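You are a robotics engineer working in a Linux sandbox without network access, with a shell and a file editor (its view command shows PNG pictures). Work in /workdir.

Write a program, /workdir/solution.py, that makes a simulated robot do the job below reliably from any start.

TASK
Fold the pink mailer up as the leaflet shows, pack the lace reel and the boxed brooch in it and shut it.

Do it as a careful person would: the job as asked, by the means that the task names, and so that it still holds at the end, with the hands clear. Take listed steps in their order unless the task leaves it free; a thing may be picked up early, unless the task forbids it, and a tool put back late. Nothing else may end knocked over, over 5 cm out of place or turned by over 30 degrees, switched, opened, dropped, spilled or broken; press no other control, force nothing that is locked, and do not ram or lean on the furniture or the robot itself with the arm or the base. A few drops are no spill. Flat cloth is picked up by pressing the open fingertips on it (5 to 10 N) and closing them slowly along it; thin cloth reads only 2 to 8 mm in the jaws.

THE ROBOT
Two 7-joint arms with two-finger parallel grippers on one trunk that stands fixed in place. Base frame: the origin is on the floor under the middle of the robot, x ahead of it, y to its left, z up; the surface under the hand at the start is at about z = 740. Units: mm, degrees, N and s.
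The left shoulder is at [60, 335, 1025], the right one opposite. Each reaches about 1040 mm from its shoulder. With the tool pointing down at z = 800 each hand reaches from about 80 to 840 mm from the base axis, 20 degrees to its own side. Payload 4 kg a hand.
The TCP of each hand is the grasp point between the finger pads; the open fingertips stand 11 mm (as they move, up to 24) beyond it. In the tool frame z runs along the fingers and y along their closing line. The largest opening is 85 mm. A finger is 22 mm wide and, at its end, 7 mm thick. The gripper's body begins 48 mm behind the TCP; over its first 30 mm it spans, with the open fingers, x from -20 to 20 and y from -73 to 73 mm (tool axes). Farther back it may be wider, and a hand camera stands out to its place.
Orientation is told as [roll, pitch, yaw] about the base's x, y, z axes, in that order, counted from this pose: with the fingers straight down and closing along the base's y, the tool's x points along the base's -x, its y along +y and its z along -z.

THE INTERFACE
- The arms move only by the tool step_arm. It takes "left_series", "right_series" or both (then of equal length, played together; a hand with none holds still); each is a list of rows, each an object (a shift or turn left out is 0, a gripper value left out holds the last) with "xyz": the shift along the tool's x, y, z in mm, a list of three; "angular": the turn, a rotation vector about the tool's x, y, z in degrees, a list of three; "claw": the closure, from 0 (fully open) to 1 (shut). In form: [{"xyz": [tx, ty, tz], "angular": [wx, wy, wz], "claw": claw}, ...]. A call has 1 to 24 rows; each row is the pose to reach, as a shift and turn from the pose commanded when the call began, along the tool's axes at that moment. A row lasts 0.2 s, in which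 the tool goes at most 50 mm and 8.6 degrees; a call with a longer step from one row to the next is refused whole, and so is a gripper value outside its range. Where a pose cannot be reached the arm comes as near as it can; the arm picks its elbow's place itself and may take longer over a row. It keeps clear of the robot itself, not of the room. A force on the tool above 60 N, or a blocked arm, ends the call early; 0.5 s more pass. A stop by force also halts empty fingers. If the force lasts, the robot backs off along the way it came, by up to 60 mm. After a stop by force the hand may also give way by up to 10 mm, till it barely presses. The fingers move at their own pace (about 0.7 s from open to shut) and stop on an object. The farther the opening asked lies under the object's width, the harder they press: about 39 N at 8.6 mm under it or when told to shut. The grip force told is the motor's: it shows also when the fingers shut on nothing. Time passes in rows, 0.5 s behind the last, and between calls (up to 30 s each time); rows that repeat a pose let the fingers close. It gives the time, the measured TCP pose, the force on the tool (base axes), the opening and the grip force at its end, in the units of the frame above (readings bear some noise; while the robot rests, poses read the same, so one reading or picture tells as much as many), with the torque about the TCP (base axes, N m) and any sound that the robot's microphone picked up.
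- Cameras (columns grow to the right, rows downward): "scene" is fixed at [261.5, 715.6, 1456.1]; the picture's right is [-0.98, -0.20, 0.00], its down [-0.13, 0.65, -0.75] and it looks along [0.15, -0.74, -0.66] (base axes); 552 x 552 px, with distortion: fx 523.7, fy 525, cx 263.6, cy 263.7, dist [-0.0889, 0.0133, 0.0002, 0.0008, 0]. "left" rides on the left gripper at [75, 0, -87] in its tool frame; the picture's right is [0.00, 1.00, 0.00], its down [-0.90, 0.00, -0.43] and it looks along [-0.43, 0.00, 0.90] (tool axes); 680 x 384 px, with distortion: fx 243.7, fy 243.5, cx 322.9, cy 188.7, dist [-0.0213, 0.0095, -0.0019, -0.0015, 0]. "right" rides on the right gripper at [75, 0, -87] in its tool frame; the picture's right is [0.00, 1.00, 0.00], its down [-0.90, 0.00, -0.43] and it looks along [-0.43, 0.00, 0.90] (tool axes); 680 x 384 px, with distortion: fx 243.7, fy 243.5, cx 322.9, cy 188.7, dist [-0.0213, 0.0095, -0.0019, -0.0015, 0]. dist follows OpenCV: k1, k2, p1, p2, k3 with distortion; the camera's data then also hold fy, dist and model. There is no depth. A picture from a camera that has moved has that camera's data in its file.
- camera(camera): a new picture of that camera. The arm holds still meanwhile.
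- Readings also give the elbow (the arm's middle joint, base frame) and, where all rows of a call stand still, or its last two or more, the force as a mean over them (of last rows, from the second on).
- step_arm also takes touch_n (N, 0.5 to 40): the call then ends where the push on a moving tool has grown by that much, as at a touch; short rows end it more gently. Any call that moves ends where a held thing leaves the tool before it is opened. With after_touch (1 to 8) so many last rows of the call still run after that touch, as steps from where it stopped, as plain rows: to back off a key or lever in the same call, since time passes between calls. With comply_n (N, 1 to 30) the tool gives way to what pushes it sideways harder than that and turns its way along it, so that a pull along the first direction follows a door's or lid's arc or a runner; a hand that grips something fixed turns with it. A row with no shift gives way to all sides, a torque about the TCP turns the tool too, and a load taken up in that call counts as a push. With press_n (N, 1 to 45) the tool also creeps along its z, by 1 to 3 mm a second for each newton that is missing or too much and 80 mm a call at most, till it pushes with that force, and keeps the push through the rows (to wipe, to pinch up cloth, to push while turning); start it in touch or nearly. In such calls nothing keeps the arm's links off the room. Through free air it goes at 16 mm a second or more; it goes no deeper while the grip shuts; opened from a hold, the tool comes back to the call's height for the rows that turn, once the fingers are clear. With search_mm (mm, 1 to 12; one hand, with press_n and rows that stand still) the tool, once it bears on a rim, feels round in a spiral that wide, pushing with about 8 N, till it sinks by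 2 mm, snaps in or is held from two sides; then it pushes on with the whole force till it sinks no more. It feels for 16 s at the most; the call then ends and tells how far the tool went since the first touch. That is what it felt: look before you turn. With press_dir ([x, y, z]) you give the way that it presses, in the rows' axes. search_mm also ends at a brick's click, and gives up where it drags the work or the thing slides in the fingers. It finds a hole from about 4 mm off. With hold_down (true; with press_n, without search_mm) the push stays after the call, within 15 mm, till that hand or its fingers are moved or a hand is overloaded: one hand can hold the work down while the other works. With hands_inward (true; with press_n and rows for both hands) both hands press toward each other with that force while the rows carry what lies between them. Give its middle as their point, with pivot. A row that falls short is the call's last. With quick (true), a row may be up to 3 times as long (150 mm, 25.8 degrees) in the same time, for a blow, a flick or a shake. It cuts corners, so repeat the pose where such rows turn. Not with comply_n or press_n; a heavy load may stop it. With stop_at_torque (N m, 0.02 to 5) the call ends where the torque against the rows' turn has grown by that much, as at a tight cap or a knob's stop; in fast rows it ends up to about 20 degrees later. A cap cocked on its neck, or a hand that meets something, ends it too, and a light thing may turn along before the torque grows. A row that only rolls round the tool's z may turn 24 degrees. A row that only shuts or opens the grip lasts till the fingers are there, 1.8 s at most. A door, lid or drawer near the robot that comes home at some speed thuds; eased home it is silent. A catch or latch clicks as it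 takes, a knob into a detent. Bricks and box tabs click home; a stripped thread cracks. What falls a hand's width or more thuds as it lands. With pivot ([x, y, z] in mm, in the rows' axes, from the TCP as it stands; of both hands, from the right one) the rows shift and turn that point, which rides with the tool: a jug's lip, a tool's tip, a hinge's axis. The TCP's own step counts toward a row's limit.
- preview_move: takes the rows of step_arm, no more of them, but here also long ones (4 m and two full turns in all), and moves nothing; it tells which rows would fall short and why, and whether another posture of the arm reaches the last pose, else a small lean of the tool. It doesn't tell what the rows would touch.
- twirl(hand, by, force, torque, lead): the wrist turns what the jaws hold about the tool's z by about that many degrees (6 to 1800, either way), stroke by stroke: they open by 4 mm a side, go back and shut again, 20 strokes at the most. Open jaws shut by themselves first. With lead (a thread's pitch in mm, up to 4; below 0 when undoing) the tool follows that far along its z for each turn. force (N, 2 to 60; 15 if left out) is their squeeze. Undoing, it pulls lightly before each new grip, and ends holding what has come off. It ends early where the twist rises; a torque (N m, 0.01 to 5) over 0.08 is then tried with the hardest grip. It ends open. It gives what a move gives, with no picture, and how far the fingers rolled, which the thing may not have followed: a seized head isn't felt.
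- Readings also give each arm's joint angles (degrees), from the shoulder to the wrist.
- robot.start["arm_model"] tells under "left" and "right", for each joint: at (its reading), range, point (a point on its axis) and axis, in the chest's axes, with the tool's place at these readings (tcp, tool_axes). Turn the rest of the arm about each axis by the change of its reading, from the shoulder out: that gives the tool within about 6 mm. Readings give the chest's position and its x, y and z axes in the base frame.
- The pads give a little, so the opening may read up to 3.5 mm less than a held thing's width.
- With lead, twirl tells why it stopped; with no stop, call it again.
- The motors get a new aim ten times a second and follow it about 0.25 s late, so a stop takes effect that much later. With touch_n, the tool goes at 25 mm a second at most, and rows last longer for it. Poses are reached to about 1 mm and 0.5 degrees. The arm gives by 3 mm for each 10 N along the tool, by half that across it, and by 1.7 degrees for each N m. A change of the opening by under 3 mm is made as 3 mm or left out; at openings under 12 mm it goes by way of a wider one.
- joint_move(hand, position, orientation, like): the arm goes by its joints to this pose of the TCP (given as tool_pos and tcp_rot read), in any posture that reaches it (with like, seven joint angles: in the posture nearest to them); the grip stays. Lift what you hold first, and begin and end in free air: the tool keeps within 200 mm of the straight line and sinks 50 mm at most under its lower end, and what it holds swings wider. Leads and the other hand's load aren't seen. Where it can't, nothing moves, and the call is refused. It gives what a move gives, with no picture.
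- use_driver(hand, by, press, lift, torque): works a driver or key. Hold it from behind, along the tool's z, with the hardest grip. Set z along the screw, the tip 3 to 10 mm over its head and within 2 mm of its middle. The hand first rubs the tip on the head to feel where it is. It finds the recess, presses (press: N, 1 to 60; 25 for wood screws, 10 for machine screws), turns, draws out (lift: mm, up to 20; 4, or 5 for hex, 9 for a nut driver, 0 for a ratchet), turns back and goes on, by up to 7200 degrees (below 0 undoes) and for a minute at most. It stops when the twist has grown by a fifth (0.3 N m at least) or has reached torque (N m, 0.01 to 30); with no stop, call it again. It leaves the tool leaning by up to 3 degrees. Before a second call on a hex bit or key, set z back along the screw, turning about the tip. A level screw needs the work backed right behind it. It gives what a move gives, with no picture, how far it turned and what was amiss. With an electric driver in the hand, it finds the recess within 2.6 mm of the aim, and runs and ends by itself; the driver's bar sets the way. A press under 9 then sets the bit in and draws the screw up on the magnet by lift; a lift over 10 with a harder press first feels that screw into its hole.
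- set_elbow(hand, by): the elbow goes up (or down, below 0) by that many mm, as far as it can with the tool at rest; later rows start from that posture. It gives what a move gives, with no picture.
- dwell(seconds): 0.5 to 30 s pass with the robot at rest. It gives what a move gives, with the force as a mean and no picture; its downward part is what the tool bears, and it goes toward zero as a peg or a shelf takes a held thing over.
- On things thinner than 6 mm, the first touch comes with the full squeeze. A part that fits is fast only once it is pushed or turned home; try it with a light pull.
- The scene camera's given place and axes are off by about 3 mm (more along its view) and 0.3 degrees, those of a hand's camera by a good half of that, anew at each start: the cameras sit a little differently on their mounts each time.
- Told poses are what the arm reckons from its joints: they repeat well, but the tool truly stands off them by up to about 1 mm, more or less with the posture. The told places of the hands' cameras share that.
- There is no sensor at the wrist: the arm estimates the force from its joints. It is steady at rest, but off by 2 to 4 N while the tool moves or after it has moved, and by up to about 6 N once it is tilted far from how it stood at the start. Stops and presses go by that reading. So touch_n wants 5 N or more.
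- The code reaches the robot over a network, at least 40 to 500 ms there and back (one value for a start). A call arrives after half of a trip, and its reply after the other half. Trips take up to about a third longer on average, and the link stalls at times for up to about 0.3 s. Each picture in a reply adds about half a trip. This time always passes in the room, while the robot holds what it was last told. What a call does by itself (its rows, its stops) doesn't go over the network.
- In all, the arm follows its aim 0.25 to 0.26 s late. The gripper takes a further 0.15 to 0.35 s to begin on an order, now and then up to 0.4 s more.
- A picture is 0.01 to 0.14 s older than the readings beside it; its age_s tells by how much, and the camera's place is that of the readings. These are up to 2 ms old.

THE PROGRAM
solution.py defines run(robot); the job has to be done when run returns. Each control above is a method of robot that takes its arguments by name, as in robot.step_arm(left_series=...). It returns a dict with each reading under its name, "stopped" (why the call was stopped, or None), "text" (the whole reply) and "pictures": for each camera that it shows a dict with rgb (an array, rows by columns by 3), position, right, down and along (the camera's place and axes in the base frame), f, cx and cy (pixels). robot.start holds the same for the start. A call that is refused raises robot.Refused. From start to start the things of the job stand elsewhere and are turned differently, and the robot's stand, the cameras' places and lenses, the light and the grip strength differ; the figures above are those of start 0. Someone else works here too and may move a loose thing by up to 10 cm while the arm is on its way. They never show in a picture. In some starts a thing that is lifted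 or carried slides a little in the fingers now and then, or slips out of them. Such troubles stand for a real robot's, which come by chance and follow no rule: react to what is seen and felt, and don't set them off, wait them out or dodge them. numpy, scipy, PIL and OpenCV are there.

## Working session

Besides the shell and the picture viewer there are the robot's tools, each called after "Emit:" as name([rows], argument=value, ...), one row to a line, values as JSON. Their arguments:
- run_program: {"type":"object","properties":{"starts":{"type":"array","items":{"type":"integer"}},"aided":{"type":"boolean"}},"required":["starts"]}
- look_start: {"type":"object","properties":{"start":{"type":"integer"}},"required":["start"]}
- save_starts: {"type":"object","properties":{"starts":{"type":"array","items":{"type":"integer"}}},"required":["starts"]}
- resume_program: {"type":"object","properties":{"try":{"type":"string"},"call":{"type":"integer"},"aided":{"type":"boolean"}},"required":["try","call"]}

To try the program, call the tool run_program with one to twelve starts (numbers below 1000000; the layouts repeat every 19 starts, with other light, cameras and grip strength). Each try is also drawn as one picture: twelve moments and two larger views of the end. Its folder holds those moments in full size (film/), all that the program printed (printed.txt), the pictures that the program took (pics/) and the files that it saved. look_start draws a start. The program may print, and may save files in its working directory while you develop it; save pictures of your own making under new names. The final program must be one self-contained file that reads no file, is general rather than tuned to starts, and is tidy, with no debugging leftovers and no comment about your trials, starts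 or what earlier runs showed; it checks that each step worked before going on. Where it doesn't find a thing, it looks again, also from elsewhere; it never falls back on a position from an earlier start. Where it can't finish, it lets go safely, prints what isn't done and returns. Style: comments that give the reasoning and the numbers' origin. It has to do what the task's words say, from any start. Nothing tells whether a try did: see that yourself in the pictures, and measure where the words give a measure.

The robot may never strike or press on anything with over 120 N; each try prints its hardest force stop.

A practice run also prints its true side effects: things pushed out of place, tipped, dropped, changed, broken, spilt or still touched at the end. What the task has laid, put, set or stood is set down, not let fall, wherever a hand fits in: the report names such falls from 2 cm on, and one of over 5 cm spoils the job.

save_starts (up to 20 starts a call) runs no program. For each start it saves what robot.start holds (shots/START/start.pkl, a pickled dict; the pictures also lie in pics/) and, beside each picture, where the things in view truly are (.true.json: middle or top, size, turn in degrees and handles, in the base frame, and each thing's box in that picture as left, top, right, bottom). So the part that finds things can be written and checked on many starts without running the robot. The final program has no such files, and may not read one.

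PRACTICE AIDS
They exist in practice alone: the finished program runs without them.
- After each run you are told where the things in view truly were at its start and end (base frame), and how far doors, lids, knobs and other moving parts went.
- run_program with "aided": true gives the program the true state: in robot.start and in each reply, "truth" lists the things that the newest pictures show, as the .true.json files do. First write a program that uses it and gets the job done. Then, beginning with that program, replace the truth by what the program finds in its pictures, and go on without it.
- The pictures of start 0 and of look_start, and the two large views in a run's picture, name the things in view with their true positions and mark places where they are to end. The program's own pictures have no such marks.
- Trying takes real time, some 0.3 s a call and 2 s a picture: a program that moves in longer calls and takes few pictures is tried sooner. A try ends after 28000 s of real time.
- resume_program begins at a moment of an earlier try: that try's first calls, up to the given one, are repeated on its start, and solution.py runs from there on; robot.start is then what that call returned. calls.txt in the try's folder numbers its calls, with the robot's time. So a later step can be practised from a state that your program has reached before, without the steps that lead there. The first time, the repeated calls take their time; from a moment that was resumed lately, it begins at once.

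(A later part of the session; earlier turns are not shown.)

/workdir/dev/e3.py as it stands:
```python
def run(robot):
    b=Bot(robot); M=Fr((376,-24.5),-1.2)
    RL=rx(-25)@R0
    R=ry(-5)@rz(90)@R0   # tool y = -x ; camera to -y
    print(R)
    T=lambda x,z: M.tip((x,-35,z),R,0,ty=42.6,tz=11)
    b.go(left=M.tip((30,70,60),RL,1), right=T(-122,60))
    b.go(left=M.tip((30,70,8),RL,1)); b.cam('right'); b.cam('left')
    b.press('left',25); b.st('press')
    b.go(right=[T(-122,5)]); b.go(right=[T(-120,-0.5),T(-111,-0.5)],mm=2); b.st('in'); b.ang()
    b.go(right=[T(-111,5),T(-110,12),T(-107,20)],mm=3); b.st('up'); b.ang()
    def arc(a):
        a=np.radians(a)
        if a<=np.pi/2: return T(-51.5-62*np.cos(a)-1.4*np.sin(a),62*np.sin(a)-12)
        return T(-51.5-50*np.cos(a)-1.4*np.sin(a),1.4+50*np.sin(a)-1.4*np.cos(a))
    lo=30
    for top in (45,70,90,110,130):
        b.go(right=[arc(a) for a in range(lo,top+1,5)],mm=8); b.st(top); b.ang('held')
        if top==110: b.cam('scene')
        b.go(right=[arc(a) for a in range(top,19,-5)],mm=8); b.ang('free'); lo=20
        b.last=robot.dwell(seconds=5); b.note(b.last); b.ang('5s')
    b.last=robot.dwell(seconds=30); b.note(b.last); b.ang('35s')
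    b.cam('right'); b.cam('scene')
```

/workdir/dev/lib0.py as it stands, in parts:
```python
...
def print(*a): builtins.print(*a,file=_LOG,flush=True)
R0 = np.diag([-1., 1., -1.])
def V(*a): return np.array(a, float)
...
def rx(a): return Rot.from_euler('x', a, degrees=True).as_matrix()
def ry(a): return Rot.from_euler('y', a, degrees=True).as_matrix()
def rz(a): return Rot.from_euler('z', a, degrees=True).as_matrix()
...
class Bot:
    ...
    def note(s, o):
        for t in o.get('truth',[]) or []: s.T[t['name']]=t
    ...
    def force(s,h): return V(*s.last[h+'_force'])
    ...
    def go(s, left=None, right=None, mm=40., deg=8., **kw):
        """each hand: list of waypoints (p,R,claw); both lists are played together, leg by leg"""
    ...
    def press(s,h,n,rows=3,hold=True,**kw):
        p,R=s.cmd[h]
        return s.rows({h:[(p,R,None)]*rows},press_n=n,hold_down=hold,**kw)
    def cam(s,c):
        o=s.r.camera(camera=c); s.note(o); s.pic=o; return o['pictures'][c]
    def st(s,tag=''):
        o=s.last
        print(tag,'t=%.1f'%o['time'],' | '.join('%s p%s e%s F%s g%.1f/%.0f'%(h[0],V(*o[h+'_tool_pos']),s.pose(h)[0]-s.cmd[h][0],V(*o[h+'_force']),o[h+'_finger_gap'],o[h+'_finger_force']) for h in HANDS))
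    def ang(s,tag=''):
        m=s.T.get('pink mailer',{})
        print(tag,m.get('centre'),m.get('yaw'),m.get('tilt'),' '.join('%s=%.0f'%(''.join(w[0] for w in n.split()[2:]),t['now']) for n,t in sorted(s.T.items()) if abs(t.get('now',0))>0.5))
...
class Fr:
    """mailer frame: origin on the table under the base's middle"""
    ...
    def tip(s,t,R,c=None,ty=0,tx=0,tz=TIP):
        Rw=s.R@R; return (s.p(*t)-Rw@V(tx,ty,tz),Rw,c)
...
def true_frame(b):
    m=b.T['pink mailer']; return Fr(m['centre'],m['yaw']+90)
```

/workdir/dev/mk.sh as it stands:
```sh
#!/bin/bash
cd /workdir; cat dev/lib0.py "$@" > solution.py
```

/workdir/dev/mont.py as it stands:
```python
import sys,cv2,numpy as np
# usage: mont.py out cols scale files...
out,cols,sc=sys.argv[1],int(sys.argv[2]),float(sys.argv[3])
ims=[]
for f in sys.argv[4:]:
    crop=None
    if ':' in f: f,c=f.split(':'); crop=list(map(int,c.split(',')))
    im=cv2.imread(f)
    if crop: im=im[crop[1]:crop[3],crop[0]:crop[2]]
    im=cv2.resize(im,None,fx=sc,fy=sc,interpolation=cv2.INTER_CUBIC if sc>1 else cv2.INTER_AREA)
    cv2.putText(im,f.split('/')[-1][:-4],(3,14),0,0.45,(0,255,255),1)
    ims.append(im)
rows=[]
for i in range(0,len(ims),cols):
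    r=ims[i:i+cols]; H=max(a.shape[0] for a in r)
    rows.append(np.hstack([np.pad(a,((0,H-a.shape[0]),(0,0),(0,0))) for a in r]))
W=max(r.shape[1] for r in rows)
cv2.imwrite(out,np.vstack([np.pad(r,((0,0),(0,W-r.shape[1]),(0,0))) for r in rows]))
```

Emit:
run_program(starts=[0], aided=true)

```text
start 0: the program ran to its end; ended at 113 s after 27 calls; force stops 0; side effects: mailer is still touched; picture: runs/006_start0/film.png
truly, at the start (base frame, mm): pink mailer middle [376.0, -24.0, 741.0], turned -91.0 degrees; lace reel middle [366.0, 316.0, 749.0], turned -76.0 degrees; pink mailer inside top [380.0, -24.0, 743.0], turned -91.0 degrees; boxed brooch middle [427.0, -339.0, 749.0], turned 124.0 degrees; pink mailer right back ear middle [455.0, -128.0, 741.0], turned to 0.0 degrees (shut 90.0, open 0.0); pink mailer right inner wall middle [373.0, -208.0, 741.0], turned to -0.0 degrees (shut 90.0, open 0.0); pink mailer right lid wing middle [538.0, -122.0, 741.0], turned to 0.0 degrees (shut 90.0, open 0.0); pink mailer right wall top middle [373.0, -174.0, 741.0], turned to -0.0 degrees (shut 90.0, open 0.0); pink mailer left inner wall middle [379.0, 160.0, 741.0], turned to -0.0 degrees (shut 90.0, open 0.0); pink mailer left wall top middle [378.0, 126.0, 741.0], turned to -0.0 degrees (shut 90.0, open 0.0); pink mailer left back ear middle [459.0, 77.0, 741.0], turned to 0.0 degrees (shut 90.0, open 0.0); pink mailer left outer wall middle [378.0, 91.0, 741.0], turned to -0.0 degrees (shut 90.0, open 0.0); pink mailer right outer wall middle [374.0, -139.0, 741.0], turned to -0.0 degrees (shut 90.0, open 0.0); pink mailer left lid wing middle [542.0, 68.0, 741.0], turned to 0.0 degrees (shut 90.0, open 0.0); pink mailer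 left front ear middle [296.0, 80.0, 741.0], turned to -0.0 degrees (shut 90.0, open 0.0); pink mailer back wall middle [459.0, -26.0, 741.0], turned to -0.0 degrees (shut 90.0, open 0.0)
truly, at the end (base frame, mm): pink mailer middle [378.0, -30.0, 741.0], turned -91.0 degrees; lace reel middle [366.0, 316.0, 749.0], turned -76.0 degrees; pink mailer inside top [382.0, -30.0, 743.0], turned -91.0 degrees; boxed brooch middle [427.0, -339.0, 749.0], turned 124.0 degrees; pink mailer front wall middle [295.0, -29.0, 742.0], turned to 0.8 degrees (shut 90.0, open 0.0); pink mailer left outer wall middle [379.0, 85.0, 742.0], turned to 0.1 degrees (shut 90.0, open 0.0); pink mailer left back ear middle [461.0, 71.0, 742.0], turned to 0.1 degrees (shut 90.0, open 0.0); pink mailer right front ear middle [294.0, -131.0, 742.0], turned to -0.0 degrees (shut 90.0, open 0.0); pink mailer left wall top middle [380.0, 120.0, 742.0], turned to -0.0 degrees (shut 90.0, open 0.0); pink mailer back wall middle [461.0, -31.0, 741.0], turned to 0.1 degrees (shut 90.0, open 0.0); pink mailer left inner wall middle [380.0, 154.0, 742.0], turned to -0.0 degrees (shut 90.0, open 0.0); pink mailer right outer wall middle [376.0, -145.0, 742.0], turned to -0.0 degrees (shut 90.0, open 0.0); pink mailer left front ear middle [298.0, 74.0, 742.0], turned to 0.0 degrees (shut 90.0, open 0.0); pink mailer left lid wing middle [543.0, 63.0, 742.0], turned to 0.0 degrees (shut 90.0, open 0.0); pink mailer right wall top middle [375.0, -180.0, 742.0], turned to -0.0 degrees (shut 90.0, open 0.0); pink mailer lid middle [542.0, -32.0, 742.0], turned to -0.0 degrees (shut 90.0, open 0.0)
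truly, parts that move: pink mailer right back ear turns from 90 (shut) to 0 (open) degrees: 0 at the start, 0 to 0 on the way, 0 at the end; pink mailer right inner wall turns from 90 (shut) to 0 (open) degrees: -0 at the start, -0 to -0 on the way, -0 at the end; pink mailer right lid wing turns from 90 (shut) to 0 (open) degrees: 0 at the start, 0 to 0 on the way, 0 at the end; pink mailer right wall top turns from 90 (shut) to 0 (open) degrees: -0 at the start, -0 to -0 on the way, -0 at the end; pink mailer left inner wall turns from 90 (shut) to 0 (open) degrees: -0 at the start, -0 to -0 on the way, -0 at the end; pink mailer left wall top turns from 90 (shut) to 0 (open) degrees: -0 at the start, -0 to -0 on the way, -0 at the end; pink mailer left back ear turns from 90 (shut) to 0 (open) degrees: 0 at the start, 0 to 0.1 on the way, 0.1 at the end; pink mailer left outer wall turns from 90 (shut) to 0 (open) degrees: -0 at the start, -0 to 0.1 on the way, 0.1 at the end
```

```bash
/workdir/dev/L | sed 's/ l p.*|//'
```

```text
/workdir/runs/006_start0
[[-0.  -1.   0.1]
 [-1.   0.   0. ]
 [-0.  -0.1 -1. ]]
press t=7.0 r p[294.3 -57.8 815.1] e[-0.5  0.   0.4] F[-1.8 -0.4  1.3] g85.3/0
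in t=10.7 r p[304.2 -58.7 754.6] e[-1.6 -0.7  0.4] F[-3.9  0.8  1. ] g85.3/0
 [377.0, -27.0, 741.0] -91.0 0 
up t=13.1 r p[309.3 -58.1 775.2] e[-0.5  0.   0.5] F[-0.3 -0.2 -0.2] g85.3/0
 [377.0, -27.0, 741.0] -91.0 0 fw=1
45 t=14.8 r p[320.4 -58.  787.3] e[-0.   0.3  0.8] F[-0.1 -0.6 -0.2] g85.3/0
held [377.0, -27.0, 741.0] -91.0 0 fw=1
free [377.0, -27.0, 741.0] -91.0 0 fw=1
5s [377.0, -28.0, 741.0] -91.0 0 fw=1
70 t=25.9 r p[342.7 -58.9 801.4] e[-0.  -0.1  0.5] F[-1.1 -0.8  2.6] g85.3/0
held [377.0, -28.0, 741.0] -91.0 0 fw=1
free [377.0, -28.0, 741.0] -91.0 0 fw=1
5s [377.0, -28.0, 741.0] -91.0 0 fw=1
90 t=38.6 r p[363.8 -58.8 804.9] e[-0.   0.5  0.2] F[-2.8 -0.9  0.6] g85.3/0
held [377.0, -28.0, 741.0] -91.0 0 fw=1
free [377.0, -29.0, 741.0] -91.0 0 fw=1
5s [377.0, -29.0, 741.0] -91.0 0 fw=1
110 t=53.0 r p[381.3 -59.8 804.1] e[ 0.3 -0.2  0.6] F[-2.1  1.   0.6] g85.3/0
held [377.0, -29.0, 741.0] -91.0 0 fw=1
free [377.0, -29.0, 741.0] -91.0 0 fw=1
5s [377.0, -29.0, 741.0] -91.0 0 fw=1
130 t=69.6 r p[396.2 -60.1 795. ] e[-0.1 -0.2 -0.3] F[ 0.3 -0.5  1.5] g85.3/0
held [377.0, -29.0, 741.0] -91.0 0 fw=1
free [377.0, -29.0, 741.0] -91.0 0 fw=1
5s [377.0, -30.0, 741.0] -91.0 0 fw=1
35s [378.0, -30.0, 741.0] -91.0 0 fw=1
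```

```bash
cd /workdir; python3 - <<'EOF'
s=open('dev/lib0.py').read()
s=s.replace("press_n=n,hold_down=hold,**kw)","press_n=n,hold_down=hold,press_dir=(R.T@V(0,0,-1)).tolist(),**kw)")
open('dev/lib0.py','w').write(s)
s=open('dev/e3.py').read()
s=s.replace("b.go(right=[T(-120,-0.5),T(-111,-0.5)],mm=2); b.st('in'); b.ang()","b.go(right=[T(-120,-0.5),T(-112,-0.5)],mm=2); b.st('in'); b.cam('right'); b.go(right=[T(-108,-0.5)],mm=2); b.st('in'); b.ang()")
s=s.replace("[T(-111,5),T(-110,12),T(-107,20)]","[T(-108,5),T(-107,12),T(-105,20)]")
s=s.replace("b.st('up'); b.ang()","b.st('up'); b.ang(); b.cam('right')\n    if b.T['pink mailer front wall']['now']<5: return")
open('dev/e3.py','w').write(s)
EOF
dev/mk.sh dev/e3.py
```

```text
(no output)
```

Emit:
run_program(starts=[0], aided=true)

```text
start 0: the program ran to its end; ended at 15 s after 11 calls; force stops 0; side effects: mailer is still touched; picture: runs/007_start0/film.png
truly, at the start (base frame, mm): pink mailer middle [376.0, -24.0, 741.0], turned -91.0 degrees; lace reel middle [366.0, 316.0, 749.0], turned -76.0 degrees; pink mailer inside top [380.0, -24.0, 743.0], turned -91.0 degrees; boxed brooch middle [427.0, -339.0, 749.0], turned 124.0 degrees; pink mailer right back ear middle [455.0, -128.0, 741.0], turned to 0.0 degrees (shut 90.0, open 0.0); pink mailer right inner wall middle [373.0, -208.0, 741.0], turned to -0.0 degrees (shut 90.0, open 0.0); pink mailer right lid wing middle [538.0, -122.0, 741.0], turned to 0.0 degrees (shut 90.0, open 0.0); pink mailer right wall top middle [373.0, -174.0, 741.0], turned to -0.0 degrees (shut 90.0, open 0.0); pink mailer left inner wall middle [379.0, 160.0, 741.0], turned to -0.0 degrees (shut 90.0, open 0.0); pink mailer left wall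 top middle [378.0, 126.0, 741.0], turned to -0.0 degrees (shut 90.0, open 0.0); pink mailer left back ear middle [459.0, 77.0, 741.0], turned to 0.0 degrees (shut 90.0, open 0.0); pink mailer left outer wall middle [378.0, 91.0, 741.0], turned to -0.0 degrees (shut 90.0, open 0.0); pink mailer right outer wall middle [374.0, -139.0, 741.0], turned to -0.0 degrees (shut 90.0, open 0.0); pink mailer left lid wing middle [542.0, 68.0, 741.0], turned to 0.0 degrees (shut 90.0, open 0.0); pink mailer left front ear middle [296.0, 80.0, 741.0], turned to -0.0 degrees (shut 90.0, open 0.0); pink mailer back wall middle [459.0, -26.0, 741.0], turned to -0.0 degrees (shut 90.0, open 0.0)
truly, at the end (base frame, mm): pink mailer middle [377.0, -25.0, 741.0], turned -90.0 degrees; lace reel middle [366.0, 316.0, 749.0], turned -76.0 degrees; pink mailer inside top [381.0, -25.0, 743.0], turned -90.0 degrees; boxed brooch middle [427.0, -339.0, 749.0], turned 124.0 degrees; pink mailer front wall middle [295.0, -24.0, 742.0], turned to -0.0 degrees (shut 90.0, open 0.0); pink mailer left outer wall middle [378.0, 90.0, 742.0], turned to 0.1 degrees (shut 90.0, open 0.0); pink mailer left back ear middle [459.0, 77.0, 742.0], turned to 0.1 degrees (shut 90.0, open 0.0); pink mailer right front ear middle [295.0, -127.0, 742.0], turned to -0.0 degrees (shut 90.0, open 0.0); pink mailer left wall top middle [378.0, 125.0, 742.0], turned to -0.0 degrees (shut 90.0, open 0.0); pink mailer back wall middle [460.0, -25.0, 741.0], turned to 0.1 degrees (shut 90.0, open 0.0); pink mailer right outer wall middle [377.0, -140.0, 742.0], turned to -0.0 degrees (shut 90.0, open 0.0); pink mailer left inner wall middle [378.0, 159.0, 742.0], turned to -0.0 degrees (shut 90.0, open 0.0); pink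 mailer left front ear middle [296.0, 78.0, 741.0], turned to 0.0 degrees (shut 90.0, open 0.0); pink mailer left lid wing middle [542.0, 69.0, 742.0], turned to 0.0 degrees (shut 90.0, open 0.0); pink mailer right wall top middle [377.0, -175.0, 742.0], turned to -0.0 degrees (shut 90.0, open 0.0); pink mailer lid middle [542.0, -26.0, 742.0], turned to -0.0 degrees (shut 90.0, open 0.0)
truly, parts that move: pink mailer right back ear turns from 90 (shut) to 0 (open) degrees: 0 at the start, 0 to 0 on the way, 0 at the end; pink mailer right inner wall turns from 90 (shut) to 0 (open) degrees: -0 at the start, -0 to -0 on the way, -0 at the end; pink mailer right lid wing turns from 90 (shut) to 0 (open) degrees: 0 at the start, 0 to 0 on the way, 0 at the end; pink mailer right wall top turns from 90 (shut) to 0 (open) degrees: -0 at the start, -0 to -0 on the way, -0 at the end; pink mailer left inner wall turns from 90 (shut) to 0 (open) degrees: -0 at the start, -0 to -0 on the way, -0 at the end; pink mailer left wall top turns from 90 (shut) to 0 (open) degrees: -0 at the start, -0 to -0 on the way, -0 at the end; pink mailer left back ear turns from 90 (shut) to 0 (open) degrees: 0 at the start, 0 to 0.1 on the way, 0.1 at the end; pink mailer left outer wall turns from 90 (shut) to 0 (open) degrees: -0 at the start, -0 to 0.1 on the way, 0.1 at the end
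```

```bash
/workdir/dev/L | sed 's/ l p.*|//'
```

```text
/workdir/runs/007_start0
[[-0.  -1.   0.1]
 [-1.   0.   0. ]
 [-0.  -0.1 -1. ]]
press t=7.0 r p[294.2 -57.9 815.2] e[-0.6 -0.1  0.5] F[-1.8 -0.4  1.3] g85.3/0
in t=10.5 r p[303.4 -58.4 754.5] e[-1.4 -0.4  0.3] F[-3.2  0.9  2.4] g85.3/0
in t=12.2 r p[304.8 -59.6 754.3] e[-4.  -1.5  0.1] F[-6.2 -1.8  1.8] g85.3/0
 [377.0, -25.0, 741.0] -90.0 0 
up t=14.7 r p[311.5 -58.2 774.9] e[-0.3 -0.   0.2] F[-0.4  0.   0. ] g85.3/0
 [377.0, -25.0, 741.0] -90.0 0 
```

```bash
cd /workdir/runs/007_start0; python3 /workdir/dev/mont.py /workdir/v/a.png 2 1 $(ls pics/*right.png | tail -2)
```

```text
(no output)
```

View /workdir/v/a.png

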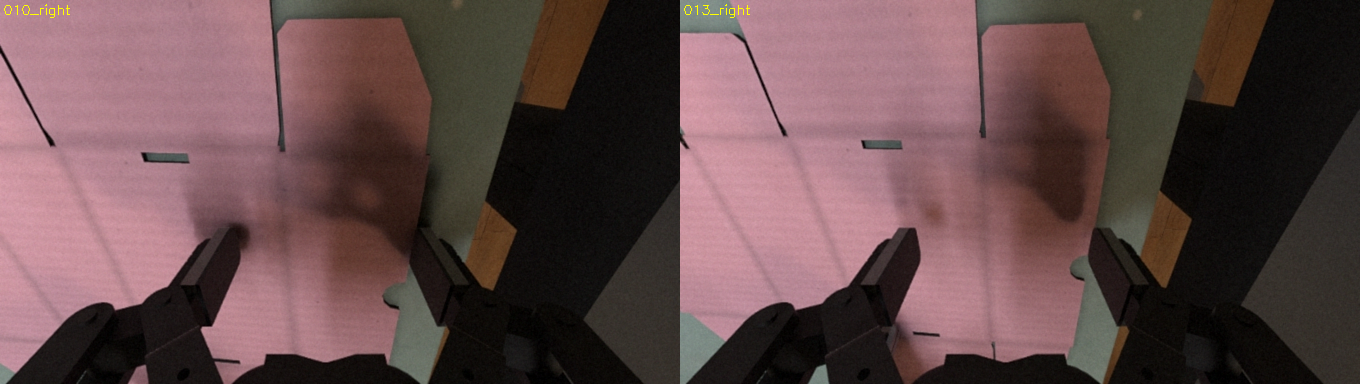

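```bash
cd /workdir; cat > dev/e3.py <<'EOF'
def run(robot):
    b=Bot(robot); M=Fr((376,-24.5),-1.2)
    RL=rx(-25)@R0
    R=ry(-30)@rz(90)@R0   # tool y = -x ; camera to -y
    b.go(left=M.tip((10,50,60),RL,1), right=M.tip((10,-50,60),rx(25)@R0,1))
    b.go(left=M.tip((10,50,6),RL,1), right=M.tip((10,-50,6),rx(25)@R0,1))
    b.go(left=M.tip((10,50,2),RL,1), right=M.tip((10,-50,2),rx(25)@R0,1),mm=2); b.st('press')
    b.go(left=M.tip((-50,50,2),RL,1), right=M.tip((-50,-50,2),rx(25)@R0,1),mm=5); b.st('drag'); b.ang()
    b.go(left=M.tip((-50,50,40),RL,1), right=M.tip((-50,-50,80),rx(25)@R0,1))
    b.cam('right'); b.cam('left'); b.ang()
    M=true_frame(b)
    T=lambda x,z,R=R: M.tip((x,-35,z),R,0,ty=42.6,tz=11)
    b.go(left=M.tip((30,70,30),RL,1), right=T(-135,60))
    b.go(left=M.tip((30,70,8),RL,1),right=T(-135,-15)); b.cam('right')
    b.press('left',20); b.st('press')
    b.go(right=[T(-108,-15),T(-105,5),T(-103,20)],mm=3); b.st('up'); b.ang(); b.cam('right')
    if b.T['pink mailer front wall']['now']<5: return
    def arc(a):
        Q=ry(-30+min(25,max(0,a-20)*0.5))@rz(90)@R0
        a=np.radians(a)
        return T(-51.5-50*np.cos(a)-1.4*np.sin(a),1.4+50*np.sin(a)-1.4*np.cos(a),Q)
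    lo=20
    for top in (45,70,90,110,130):
        b.go(right=[arc(a) for a in range(lo,top+1,5)],mm=8); b.st(top); b.ang('held')
        if top==110: b.cam('scene')
        b.go(right=[arc(a) for a in range(top,9,-5)],mm=8); b.ang('free'); lo=10
        b.last=robot.dwell(seconds=5); b.note(b.last); b.ang('5s')
    b.last=robot.dwell(seconds=30); b.note(b.last); b.ang('35s')
    b.cam('right'); b.cam('scene')
EOF
dev/mk.sh dev/e3.py
```

```text
(no output)
```

Emit:
run_program(starts=[0], aided=true)

```text
start 0: the program ran to its end; ended at 128 s after 34 calls; force stops 0; side effects: mailer is still touched; picture: runs/008_start0/film.png
truly, at the start (base frame, mm): pink mailer middle [376.0, -24.0, 741.0], turned -91.0 degrees; lace reel middle [366.0, 316.0, 749.0], turned -76.0 degrees; pink mailer inside top [380.0, -24.0, 743.0], turned -91.0 degrees; boxed brooch middle [427.0, -339.0, 749.0], turned 124.0 degrees; pink mailer right back ear middle [455.0, -128.0, 741.0], turned to 0.0 degrees (shut 90.0, open 0.0); pink mailer right inner wall middle [373.0, -208.0, 741.0], turned to -0.0 degrees (shut 90.0, open 0.0); pink mailer right lid wing middle [538.0, -122.0, 741.0], turned to 0.0 degrees (shut 90.0, open 0.0); pink mailer right wall top middle [373.0, -174.0, 741.0], turned to -0.0 degrees (shut 90.0, open 0.0); pink mailer left inner wall middle [379.0, 160.0, 741.0], turned to -0.0 degrees (shut 90.0, open 0.0); pink mailer left wall top middle [378.0, 126.0, 741.0], turned to -0.0 degrees (shut 90.0, open 0.0); pink mailer left back ear middle [459.0, 77.0, 741.0], turned to 0.0 degrees (shut 90.0, open 0.0); pink mailer left outer wall middle [378.0, 91.0, 741.0], turned to -0.0 degrees (shut 90.0, open 0.0); pink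 mailer right outer wall middle [374.0, -139.0, 741.0], turned to -0.0 degrees (shut 90.0, open 0.0); pink mailer left lid wing middle [542.0, 68.0, 741.0], turned to 0.0 degrees (shut 90.0, open 0.0); pink mailer left front ear middle [296.0, 80.0, 741.0], turned to -0.0 degrees (shut 90.0, open 0.0); pink mailer back wall middle [459.0, -26.0, 741.0], turned to -0.0 degrees (shut 90.0, open 0.0)
truly, at the end (base frame, mm): pink mailer middle [341.0, -26.0, 741.0], turned -87.0 degrees; lace reel middle [366.0, 316.0, 749.0], turned -76.0 degrees; pink mailer inside top [345.0, -26.0, 743.0], turned -87.0 degrees; boxed brooch middle [427.0, -339.0, 749.0], turned 124.0 degrees; pink mailer front wall middle [275.0, -29.0, 769.0], turned to 60.8 degrees (shut 90.0, open 0.0); pink mailer left outer wall middle [335.0, 89.0, 742.0], turned to 0.7 degrees (shut 90.0, open 0.0); pink mailer left back ear middle [417.0, 81.0, 742.0], turned to 1.3 degrees (shut 90.0, open 0.0); pink mailer right front ear middle [281.0, -132.0, 768.0], turned to 0.3 degrees (shut 90.0, open 0.0); pink mailer left wall top middle [333.0, 124.0, 742.0], turned to -0.1 degrees (shut 90.0, open 0.0); pink mailer back wall middle [424.0, -22.0, 741.0], turned to 0.1 degrees (shut 90.0, open 0.0); pink mailer left front ear middle [270.0, 73.0, 768.0], turned to 0.9 degrees (shut 90.0, open 0.0); pink mailer left inner wall middle [332.0, 158.0, 743.0], turned to -0.0 degrees (shut 90.0, open 0.0); pink mailer right outer wall middle [347.0, -141.0, 742.0], turned to 0.0 degrees (shut 90.0, open 0.0); pink mailer left lid wing middle [500.0, 77.0, 742.0], turned to 1.2 degrees (shut 90.0, open 0.0); pink mailer right wall top middle [349.0, -176.0, 742.0], turned to -0.0 degrees (shut 90.0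, open 0.0); pink mailer lid middle [505.0, -17.0, 742.0], turned to -0.0 degrees (shut 90.0, open 0.0)
truly, parts that move: pink mailer right back ear turns from 90 (shut) to 0 (open) degrees: 0 at the start, 0 to 0.4 on the way, 0.4 at the end; pink mailer right inner wall turns from 90 (shut) to 0 (open) degrees: -0 at the start, -0 to -0 on the way, -0 at the end; pink mailer right lid wing turns from 90 (shut) to 0 (open) degrees: 0 at the start, 0 to 0 on the way, 0 at the end; pink mailer right wall top turns from 90 (shut) to 0 (open) degrees: -0 at the start, -0 to -0 on the way, -0 at the end; pink mailer left inner wall turns from 90 (shut) to 0 (open) degrees: -0 at the start, -0 to -0 on the way, -0 at the end; pink mailer left wall top turns from 90 (shut) to 0 (open) degrees: -0 at the start, -0.1 to -0 on the way, -0.1 at the end; pink mailer left back ear turns from 90 (shut) to 0 (open) degrees: 0 at the start, 0 to 3.7 on the way, 1.3 at the end; pink mailer left outer wall turns from 90 (shut) to 0 (open) degrees: -0 at the start, -0 to 4 on the way, 0.7 at the end
```

```bash
/workdir/dev/L | sed 's/ l p.*|//'
```

```text
/workdir/runs/008_start0
press t=4.8 r p[384.7 -84.9 765.7] e[-0.  -0.1  1.9] F[-1.4  0.4  7.8] g0.0/28
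drag t=8.1 r p[325.5 -84.1 765.8] e[ 0.7 -0.5  2. ] F[ 1.7 -0.6  6.5] g0.0/28
 [334.0, -24.0, 741.0] -91.0 0 
 [333.0, -24.0, 741.0] -91.0 0 
press t=17.1 r p[228.  -57.3 755.7] e[-0.8 -0.1 -0.1] F[-0.6 -0.1  3.3] g84.8/0
up t=22.4 r p[260.2 -58.2 790.3] e[-0.6 -0.5 -0.5] F[-1.7 -2.8 -2.4] g85.3/1
 [335.0, -24.0, 747.0] -90.0 4 bw=1 fw=18 lbe=4 lfe=1 llw=3 low=4
45 t=24.9 r p[280.7 -58.6 799. ] e[-1.2 -0.5 -0.1] F[-4.2 -1.8 -0.5] g85.3/1
held [338.0, -25.0, 743.0] -89.0 1 fw=42 lbe=2 lfe=1 llw=1 low=2
free [338.0, -25.0, 741.0] -89.0 0 fw=19 lbe=1 lfe=1 llw=1 low=1
5s [338.0, -25.0, 741.0] -89.0 0 fw=19 lbe=1 lfe=1 llw=1 low=1
70 t=36.7 r p[302.  -59.  803.1] e[-2.  -0.5  0.5] F[-4.7 -1.6  2.4] g85.3/1
held [340.0, -26.0, 741.0] -88.0 0 fw=63 lbe=1 lfe=1 llw=1 low=1
free [340.0, -26.0, 741.0] -88.0 0 fw=30 lbe=1 lfe=1 llw=1 low=1
5s [340.0, -26.0, 741.0] -88.0 0 fw=30 lbe=1 lfe=1 llw=1 low=1
90 t=50.3 r p[320.  -58.5 806.9] e[-1.   0.3  0.8] F[-4.5 -0.7  2.6] g85.3/1
held [341.0, -26.0, 741.0] -87.0 0 fw=79 lbe=1 lfe=1 llw=1 low=1
free [341.0, -26.0, 741.0] -87.0 0 fw=39 lbe=1 lfe=1 llw=1 low=1
5s [341.0, -26.0, 741.0] -87.0 0 fw=39 lbe=1 lfe=1 llw=1 low=1
110 t=65.5 r p[336.9 -58.6 804.3] e[-1.3  0.5  0.8] F[-4.8  1.1  2.9] g85.3/2
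held [341.0, -26.0, 741.0] -87.0 0 fw=97 lbe=1 lfe=1 llw=1 low=1
free [341.0, -26.0, 741.0] -87.0 0 fw=49 lbe=1 lfe=1 llw=1 low=1
5s [341.0, -26.0, 741.0] -87.0 0 fw=49 lbe=1 lfe=1 llw=1 low=1
130 t=83.6 r p[353.4 -59.1 796.8] e[-0.   0.3  1.5] F[-1.8 -0.1  5.2] g85.3/2
held [341.0, -26.0, 741.0] -87.0 0 fw=117 lbe=1 lfe=1 llw=1 low=1
free [341.0, -26.0, 741.0] -87.0 0 fw=61 lbe=1 lfe=1 llw=1 low=1
5s [341.0, -26.0, 741.0] -87.0 0 fw=61 lbe=1 lfe=1 llw=1 low=1
35s [341.0, -26.0, 741.0] -87.0 0 fw=61 lbe=1 lfe=1 llw=1 low=1
```

```bash
cd /workdir; tail -4 runs/008_start0/calls.txt; cat > dev/e4.py <<'EOF'
def run(robot):
    b=Bot(robot); b.ang()
    M=Fr((341,-26),3)
    def dw(s): b.last=robot.dwell(seconds=s); b.note(b.last)
    R=ry(-20)@rz(90)@R0
    T=lambda x,z,R=R: M.tip((x,-25,z),R,1,ty=-6)
    b.go(right=(b.cmd['right'][0]+V(-30,0,0),None)); b.go(right=(b.cmd['right'][0]+V(0,0,90),None)); b.go(right=T(-130,110)); b.go(right=T(-110,45))
    def arc(a,r=50):
        a=np.radians(a)
        return T(-51.5-r*np.cos(a)-1.4*np.sin(a),1.4+r*np.sin(a)-1.4*np.cos(a))
    lo=50
    for top,w in ((130,0),(130,30),(150,0),(165,0),(172,0),(178,0)):
        b.go(right=[arc(a) for a in list(range(lo,top,6))+[top]],mm=8); b.st(top); b.ang('held')
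        if w: dw(w); b.st(); b.ang('held %d'%w)
        b.go(right=[arc(a) for a in range(top,49,-6)],mm=8); b.ang('free')
    b.cam('scene'); b.cam('left')
    # reverse
    b.go(right=[T(-110,90),T(-10,90),T(-10,50)])
    for x in (-70,-85,-95):
        b.go(right=T(x+13,50 if x>-80 else 35),mm=5); b.st(x); b.ang('rev held')
        b.go(right=T(-10,50),mm=10); b.ang('free')
EOF
dev/mk.sh dev/e4.py
```

```text
31 96.1 s dwell
32 127.0 s dwell
33 127.3 s camera
34 127.8 s camera
```

Emit:
resume_program(try="runs/008_start0", call=32, aided=true)

```text
start 0: the program ran to its end; ended at 239 s after 26 calls; force stops 0; side effects: mailer is still touched; picture: runs/009_start0/film.png
truly, at the start (base frame, mm): pink mailer middle [376.0, -24.0, 741.0], turned -91.0 degrees; lace reel middle [366.0, 316.0, 749.0], turned -76.0 degrees; pink mailer inside top [380.0, -24.0, 743.0], turned -91.0 degrees; boxed brooch middle [427.0, -339.0, 749.0], turned 124.0 degrees; pink mailer right back ear middle [455.0, -128.0, 741.0], turned to 0.0 degrees (shut 90.0, open 0.0); pink mailer right inner wall middle [373.0, -208.0, 741.0], turned to -0.0 degrees (shut 90.0, open 0.0); pink mailer right lid wing middle [538.0, -122.0, 741.0], turned to 0.0 degrees (shut 90.0, open 0.0); pink mailer right wall top middle [373.0, -174.0, 741.0], turned to -0.0 degrees (shut 90.0, open 0.0); pink mailer left inner wall middle [379.0, 160.0, 741.0], turned to -0.0 degrees (shut 90.0, open 0.0); pink mailer left wall top middle [378.0, 126.0, 741.0], turned to -0.0 degrees (shut 90.0, open 0.0); pink mailer left back ear middle [459.0, 77.0, 741.0], turned to 0.0 degrees (shut 90.0, open 0.0); pink mailer left outer wall middle [378.0, 91.0, 741.0], turned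 to -0.0 degrees (shut 90.0, open 0.0); pink mailer right outer wall middle [374.0, -139.0, 741.0], turned to -0.0 degrees (shut 90.0, open 0.0); pink mailer left lid wing middle [542.0, 68.0, 741.0], turned to 0.0 degrees (shut 90.0, open 0.0); pink mailer left front ear middle [296.0, 80.0, 741.0], turned to -0.0 degrees (shut 90.0, open 0.0); pink mailer back wall middle [459.0, -26.0, 741.0], turned to -0.0 degrees (shut 90.0, open 0.0)
truly, at the end (base frame, mm): pink mailer middle [332.0, -24.0, 741.0], turned -90.0 degrees; lace reel middle [366.0, 316.0, 749.0], turned -76.0 degrees; pink mailer inside top [336.0, -24.0, 743.0], turned -90.0 degrees; boxed brooch middle [427.0, -339.0, 749.0], turned 124.0 degrees; pink mailer left outer wall middle [332.0, 91.0, 742.0], turned to 0.8 degrees (shut 90.0, open 0.0); pink mailer left back ear middle [414.0, 78.0, 742.0], turned to 1.1 degrees (shut 90.0, open 0.0); pink mailer front wall middle [270.0, -24.0, 771.0], turned to 71.1 degrees (shut 90.0, open 0.0); pink mailer left wall top middle [333.0, 126.0, 742.0], turned to -0.1 degrees (shut 90.0, open 0.0); pink mailer back wall middle [415.0, -25.0, 742.0], turned to 0.1 degrees (shut 90.0, open 0.0); pink mailer left front ear middle [264.0, 78.0, 768.0], turned to -18.1 degrees (shut 90.0, open 0.0); pink mailer right front ear middle [263.0, -125.0, 768.0], turned to -18.3 degrees (shut 90.0, open 0.0); pink mailer right outer wall middle [331.0, -139.0, 742.0], turned to 0.6 degrees (shut 90.0, open 0.0); pink mailer left inner wall middle [333.0, 160.0, 743.0], turned to -0.0 degrees (shut 90.0, open 0.0); pink mailer left lid wing middle [497.0, 70.0, 742.0], turned to 1.1 degrees (shut 90.0, open 0.0); pink mailer right back ear middle [412.0,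 -127.0, 742.0], turned to 0.3 degrees (shut 90.0, open 0.0); pink mailer right wall top middle [331.0, -174.0, 742.0], turned to -0.0 degrees (shut 90.0, open 0.0)
truly, parts that move: pink mailer right back ear turns from 90 (shut) to 0 (open) degrees: 0 at the start, 0 to 0.4 on the way, 0.3 at the end; pink mailer right inner wall turns from 90 (shut) to 0 (open) degrees: -0 at the start, -0 to -0 on the way, -0 at the end; pink mailer right lid wing turns from 90 (shut) to 0 (open) degrees: 0 at the start, 0 to 0 on the way, 0 at the end; pink mailer right wall top turns from 90 (shut) to 0 (open) degrees: -0 at the start, -0 to -0 on the way, -0 at the end; pink mailer left inner wall turns from 90 (shut) to 0 (open) degrees: -0 at the start, -0 to -0 on the way, -0 at the end; pink mailer left wall top turns from 90 (shut) to 0 (open) degrees: -0 at the start, -0.1 to -0 on the way, -0.1 at the end; pink mailer left back ear turns from 90 (shut) to 0 (open) degrees: 0 at the start, 0 to 3.7 on the way, 1.1 at the end; pink mailer left outer wall turns from 90 (shut) to 0 (open) degrees: -0 at the start, -0 to 4 on the way, 0.8 at the end
```

```bash
/workdir/dev/L | sed 's/ l p.*|//'
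```

```text
/workdir/runs/009_start0
 [341.0, -26.0, 741.0] -87.0 0 fw=61 lbe=1 lfe=1 llw=1 low=1
130 t=137.0 r p[308.1 -52.6 801.4] e[0.  0.2 0.3] F[-2.3 -1.4  3.9] g0.0/32
held [341.0, -26.0, 741.0] -87.0 0 fw=128 lbe=1 llw=1
free [341.0, -26.0, 741.0] -87.0 0 fw=67 lbe=1 llw=1
130 t=144.4 r p[307.8 -52.7 801.7] e[-0.3  0.1  0.6] F[-2.4 -1.8  4.8] g0.0/31
held [341.0, -26.0, 741.0] -87.0 0 fw=128 lbe=1 llw=1
 t=175.3 r p[307.6 -52.5 801.7] e[-0.5  0.3  0.6] F[-2.4 -1.2  4.2] g0.0/31
held 30 [341.0, -26.0, 741.0] -87.0 0 fw=127 lbe=1 llw=1
free [341.0, -26.0, 741.0] -87.0 0 fw=75 lbe=1 llw=1
150 t=183.3 r p[317.5 -52.1 792.2] e[-2.1  0.1  4.1] F[-6.3 -1.7 13.7] g0.0/31
held [341.0, -26.0, 741.0] -87.0 0 fw=142 lbe=1 lfe=-14 llw=1 rfe=-14
free [342.0, -26.0, 741.0] -87.0 0 fw=80 lbe=1 lfe=-5 llw=1 rfe=-5
165 t=192.7 r p[322.3 -51.7 784.8] e[-2.6  0.2  8.6] F[-10.1  -4.5  23.2] g0.0/29
held [342.0, -26.0, 741.0] -87.0 0 fw=153 lbe=1 lfe=-46 llw=1 rfe=-46
free [342.0, -26.0, 741.0] -87.0 0 fw=86 lbe=1 lfe=-33 llw=1 rfe=-33
172 t=202.8 r p[324.9 -51.9 779. ] e[-1.4 -0.1  8.8] F[-6.6 -4.7 24.5] g0.0/29
held [342.0, -26.0, 741.0] -87.0 0 fw=161 lbe=1 lfe=-77 llw=1 rfe=-77
free [342.0, -26.0, 741.0] -87.0 0 fw=91 lbe=1 lfe=-38 llw=1 rfe=-38
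178 t=213.2 r p[325.  -51.6 778.2] e[-1.9  0.2 13.2] F[-8.3 -4.6 33.6] g0.0/30
held [342.0, -26.0, 741.0] -87.0 0 fw=162 lbe=1 lfe=-79 llw=1 rfe=-79
free [342.0, -26.0, 741.0] -87.0 0 fw=94 lbe=1 lfe=-42 llw=1 rfe=-42
-70 t=224.8 r p[275.3 -54.5 814.2] e[3.7 0.2 3.7] F[ 6.5  0.1 10.3] g0.0/31
rev held [339.0, -26.0, 745.0] -87.0 4 bw=4 fw=60 lbe=1 lfe=-40 llw=1 low=1 rfe=-39
free [339.0, -26.0, 741.0] -87.0 0 fw=80 lbe=1 lfe=-37 llw=1 low=1 rfe=-36
-85 t=230.2 r p[257.  -55.2 795.6] e[0.4 0.3 0.1] F[1.2 0.6 1.8] g0.0/31
rev held [332.0, -25.0, 741.0] -90.0 0 fw=48 lbe=1 lfe=-6 llw=1 low=1 rfe=-6 row=1
free [333.0, -25.0, 741.0] -90.0 0 fw=74 lbe=1 lfe=-22 llw=1 low=1 rfe=-22 row=1
-95 t=236.3 r p[246.7 -56.5 795.7] e[ 0.1 -0.5  0.2] F[1.4 0.3 3.6] g0.0/31
rev held [332.0, -24.0, 741.0] -90.0 0 fw=40 lbe=1 lfe=-5 llw=1 low=1 rfe=-5 row=1
free [332.0, -24.0, 741.0] -90.0 0 fw=71 lbe=1 lfe=-18 llw=1 low=1 rfe=-18 row=1
```

```bash
cd /workdir; cat > dev/e4.py <<'EOF'
def run(robot):
    t0=time.time()
    b=Bot(robot); b.ang()
    M=Fr((341,-26),3)
    def dw(s): b.last=robot.dwell(seconds=s); b.note(b.last)
    def A(tag): print(tag,'t=%.0f'%b.last['time'],b.T['pink mailer front wall']['now'],b.T['pink mailer left front ear']['now'],b.force('right'),b.T['pink mailer']['centre'],'real %.0f'%(time.time()-t0))
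    R=ry(-10)@rz(90)@R0
    T=lambda x,z,R=R: M.tip((x,-25,z),R,1,ty=-6)
    b.go(right=(b.cmd['right'][0]+V(-30,0,0),None)); b.go(right=(b.cmd['right'][0]+V(0,0,90),None)); b.go(right=T(-130,110)); b.go(right=T(-110,45))
    def arc(a,r=50):
        a=np.radians(a)
        return T(-51.5-r*np.cos(a)-1.4*np.sin(a),1.4+r*np.sin(a)-1.4*np.cos(a))
    def fold(top,w=0):
        b.go(right=[arc(a) for a in list(range(50,top,8))+[top]],mm=10); A('held')
        if w: dw(w); A('held %d'%w)
        b.go(right=[arc(a) for a in range(top,45,-8)],mm=10); A('free')
    def rev(a):
        b.go(right=[T(-110,90),T(-40,90),T(-40,45)])
        a=np.radians(a)
        b.go(right=T(-51.5-45/np.tan(a)+14,45),mm=8); A('rev held')
        b.go(right=T(-40,45),mm=10); A('free')
        b.go(right=[T(-40,90),T(-110,90),T(-110,45)])
    fold(120); fold(120); fold(120)
    rev(52); fold(120); rev(55); fold(120)
    fold(120,5); fold(120,15); fold(120,30); fold(120,30); fold(120,30)
    dw(30); A('rest')
EOF
dev/mk.sh dev/e4.py
```

```text
(no output)
```

Emit:
resume_program(try="runs/008_start0", call=32, aided=true)

```text
start 0: the program ran to its end; ended at 351 s after 38 calls; force stops 0; side effects: mailer is still touched; picture: runs/010_start0/film.png
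truly, at the start (base frame, mm): pink mailer middle [376.0, -24.0, 741.0], turned -91.0 degrees; lace reel middle [366.0, 316.0, 749.0], turned -76.0 degrees; pink mailer inside top [380.0, -24.0, 743.0], turned -91.0 degrees; boxed brooch middle [427.0, -339.0, 749.0], turned 124.0 degrees; pink mailer right back ear middle [455.0, -128.0, 741.0], turned to 0.0 degrees (shut 90.0, open 0.0); pink mailer right inner wall middle [373.0, -208.0, 741.0], turned to -0.0 degrees (shut 90.0, open 0.0); pink mailer right lid wing middle [538.0, -122.0, 741.0], turned to 0.0 degrees (shut 90.0, open 0.0); pink mailer right wall top middle [373.0, -174.0, 741.0], turned to -0.0 degrees (shut 90.0, open 0.0); pink mailer left inner wall middle [379.0, 160.0, 741.0], turned to -0.0 degrees (shut 90.0, open 0.0); pink mailer left wall top middle [378.0, 126.0, 741.0], turned to -0.0 degrees (shut 90.0, open 0.0); pink mailer left back ear middle [459.0, 77.0, 741.0], turned to 0.0 degrees (shut 90.0, open 0.0); pink mailer left outer wall middle [378.0, 91.0, 741.0], turned to -0.0 degrees (shut 90.0, open 0.0); pink mailer right outer wall middle [374.0, -139.0, 741.0], turned to -0.0 degrees (shut 90.0, open 0.0); pink mailer left lid wing middle [542.0, 68.0, 741.0], turned to 0.0 degrees (shut 90.0, open 0.0); pink mailer left front ear middle [296.0, 80.0, 741.0], turned to -0.0 degrees (shut 90.0, open 0.0); pink mailer back wall middle [459.0, -26.0, 741.0], turned to -0.0 degrees (shut 90.0, open 0.0)
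truly, at the end (base frame, mm): pink mailer middle [343.0, -26.0, 741.0], turned -86.0 degrees; lace reel middle [366.0, 316.0, 749.0], turned -76.0 degrees; pink mailer inside top [347.0, -25.0, 743.0], turned -86.0 degrees; boxed brooch middle [427.0, -339.0, 749.0], turned 124.0 degrees; pink mailer front wall middle [280.0, -30.0, 771.0], turned to 69.3 degrees (shut 90.0, open 0.0); pink mailer left outer wall middle [335.0, 89.0, 742.0], turned to 0.5 degrees (shut 90.0, open 0.0); pink mailer left back ear middle [417.0, 82.0, 742.0], turned to 1.0 degrees (shut 90.0, open 0.0); pink mailer left wall top middle [333.0, 124.0, 742.0], turned to -0.1 degrees (shut 90.0, open 0.0); pink mailer right front ear middle [287.0, -132.0, 770.0], turned to 0.2 degrees (shut 90.0, open 0.0); pink mailer left front ear middle [274.0, 73.0, 770.0], turned to 0.7 degrees (shut 90.0, open 0.0); pink mailer back wall middle [426.0, -20.0, 742.0], turned to 0.1 degrees (shut 90.0, open 0.0); pink mailer left inner wall middle [331.0, 158.0, 742.0], turned to -0.0 degrees (shut 90.0, open 0.0); pink mailer left lid wing middle [500.0, 80.0, 742.0], turned to 1.0 degrees (shut 90.0, open 0.0); pink mailer right outer wall middle [350.0, -140.0, 742.0], turned to -0.0 degrees (shut 90.0, open 0.0); pink mailer lid middle [507.0, -15.0, 742.0], turned to -0.0 degrees (shut 90.0, open 0.0); pink mailer right wall top middle [352.0, -175.0, 742.0], turned to -0.0 degrees (shut 90.0, open 0.0)
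truly, parts that move: pink mailer right back ear turns from 90 (shut) to 0 (open) degrees: 0 at the start, 0 to 0.4 on the way, 0.4 at the end; pink mailer right inner wall turns from 90 (shut) to 0 (open) degrees: -0 at the start, -0 to -0 on the way, -0 at the end; pink mailer right lid wing turns from 90 (shut) to 0 (open) degrees: 0 at the start, 0 to 0 on the way, 0 at the end; pink mailer right wall top turns from 90 (shut) to 0 (open) degrees: -0 at the start, -0 to -0 on the way, -0 at the end; pink mailer left inner wall turns from 90 (shut) to 0 (open) degrees: -0 at the start, -0 to -0 on the way, -0 at the end; pink mailer left wall top turns from 90 (shut) to 0 (open) degrees: -0 at the start, -0.1 to -0 on the way, -0.1 at the end; pink mailer left back ear turns from 90 (shut) to 0 (open) degrees: 0 at the start, 0 to 1.3 on the way, 1 at the end; pink mailer left outer wall turns from 90 (shut) to 0 (open) degrees: -0 at the start, -0 to 0.7 on the way, 0.5 at the end
```

```bash
/workdir/dev/L | sed 's/ l p.*|//'
```

```text
/workdir/runs/010_start0
 [341.0, -26.0, 741.0] -87.0 0 fw=61 lbe=1 lfe=1 llw=1 low=1
held t=136 118.8 0.9 [-3.5  0.5  1.6] [341.0, -26.0, 741.0] real 30
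free t=139 64.1 0.9 [1.9 0.4 2.3] [341.0, -26.0, 741.0] real 41
held t=142 118.5 0.9 [-3.5 -0.1  2. ] [341.0, -26.0, 741.0] real 50
free t=144 66.0 0.9 [0.9 0.1 2.4] [342.0, -26.0, 741.0] real 60
held t=147 118.8 0.9 [-3.  -1.1  3.7] [342.0, -26.0, 741.0] real 71
free t=150 67.3 0.9 [ 0.5 -0.8  1.4] [342.0, -26.0, 741.0] real 82
rev held t=154 48.5 0.9 [0.  0.6 0.9] [342.0, -26.0, 741.0] real 100
free t=156 53.2 0.9 [-1.7  0.1  1.7] [342.0, -26.0, 741.0] real 106
held t=161 118.6 0.9 [-2.7 -0.5  2.1] [342.0, -26.0, 741.0] real 129
free t=164 68.0 0.9 [0.3 0.1 2.5] [342.0, -26.0, 741.0] real 142
rev held t=168 50.8 0.9 [ 0.8 -0.5  1.5] [342.0, -26.0, 741.0] real 158
free t=169 53.9 0.9 [-0.6 -0.2  1.3] [342.0, -26.0, 741.0] real 163
held t=175 118.1 0.9 [-4.5  0.9  2. ] [342.0, -26.0, 741.0] real 184
free t=178 68.4 0.9 [ 0.5 -1.   1.1] [342.0, -26.0, 741.0] real 194
held t=180 118.3 0.9 [-3.2  0.4  3. ] [342.0, -26.0, 741.0] real 204
held 5 t=186 118.0 0.9 [-2.7 -0.5  2.8] [342.0, -26.0, 741.0] real 222
free t=189 69.1 0.8 [0.5 0.5 1.9] [342.0, -26.0, 741.0] real 233
held t=192 118.2 0.8 [-2.9  0.   3.2] [342.0, -26.0, 741.0] real 243
held 15 t=208 118.0 0.8 [-2.3  0.2  3.2] [342.0, -26.0, 741.0] real 290
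free t=211 69.3 0.8 [-0.2 -0.6  1.8] [342.0, -26.0, 741.0] real 301
held t=214 118.3 0.8 [-2.8  1.2  3.6] [342.0, -26.0, 741.0] real 311
held 30 t=244 117.9 0.8 [-2.7  1.1  3.5] [342.0, -26.0, 741.0] real 403
free t=247 69.3 0.8 [-0.3  0.3  2. ] [342.0, -26.0, 741.0] real 416
held t=250 117.8 0.8 [-2.7 -0.3  3.1] [342.0, -26.0, 741.0] real 429
held 30 t=281 117.3 0.8 [-2.8 -0.3  3.1] [342.0, -26.0, 741.0] real 535
free t=284 69.3 0.8 [0.2 0.  2.3] [342.0, -26.0, 741.0] real 547
held t=287 117.5 0.8 [-3.2 -0.3  2.3] [342.0, -26.0, 741.0] real 559
held 30 t=318 117.5 0.8 [-3.6 -1.2  1.6] [343.0, -26.0, 741.0] real 648
free t=320 69.3 0.7 [0.6 0.3 3.1] [343.0, -26.0, 741.0] real 660
rest t=351 69.3 0.7 [0.5 0.3 3.2] [343.0, -26.0, 741.0] real 768
```

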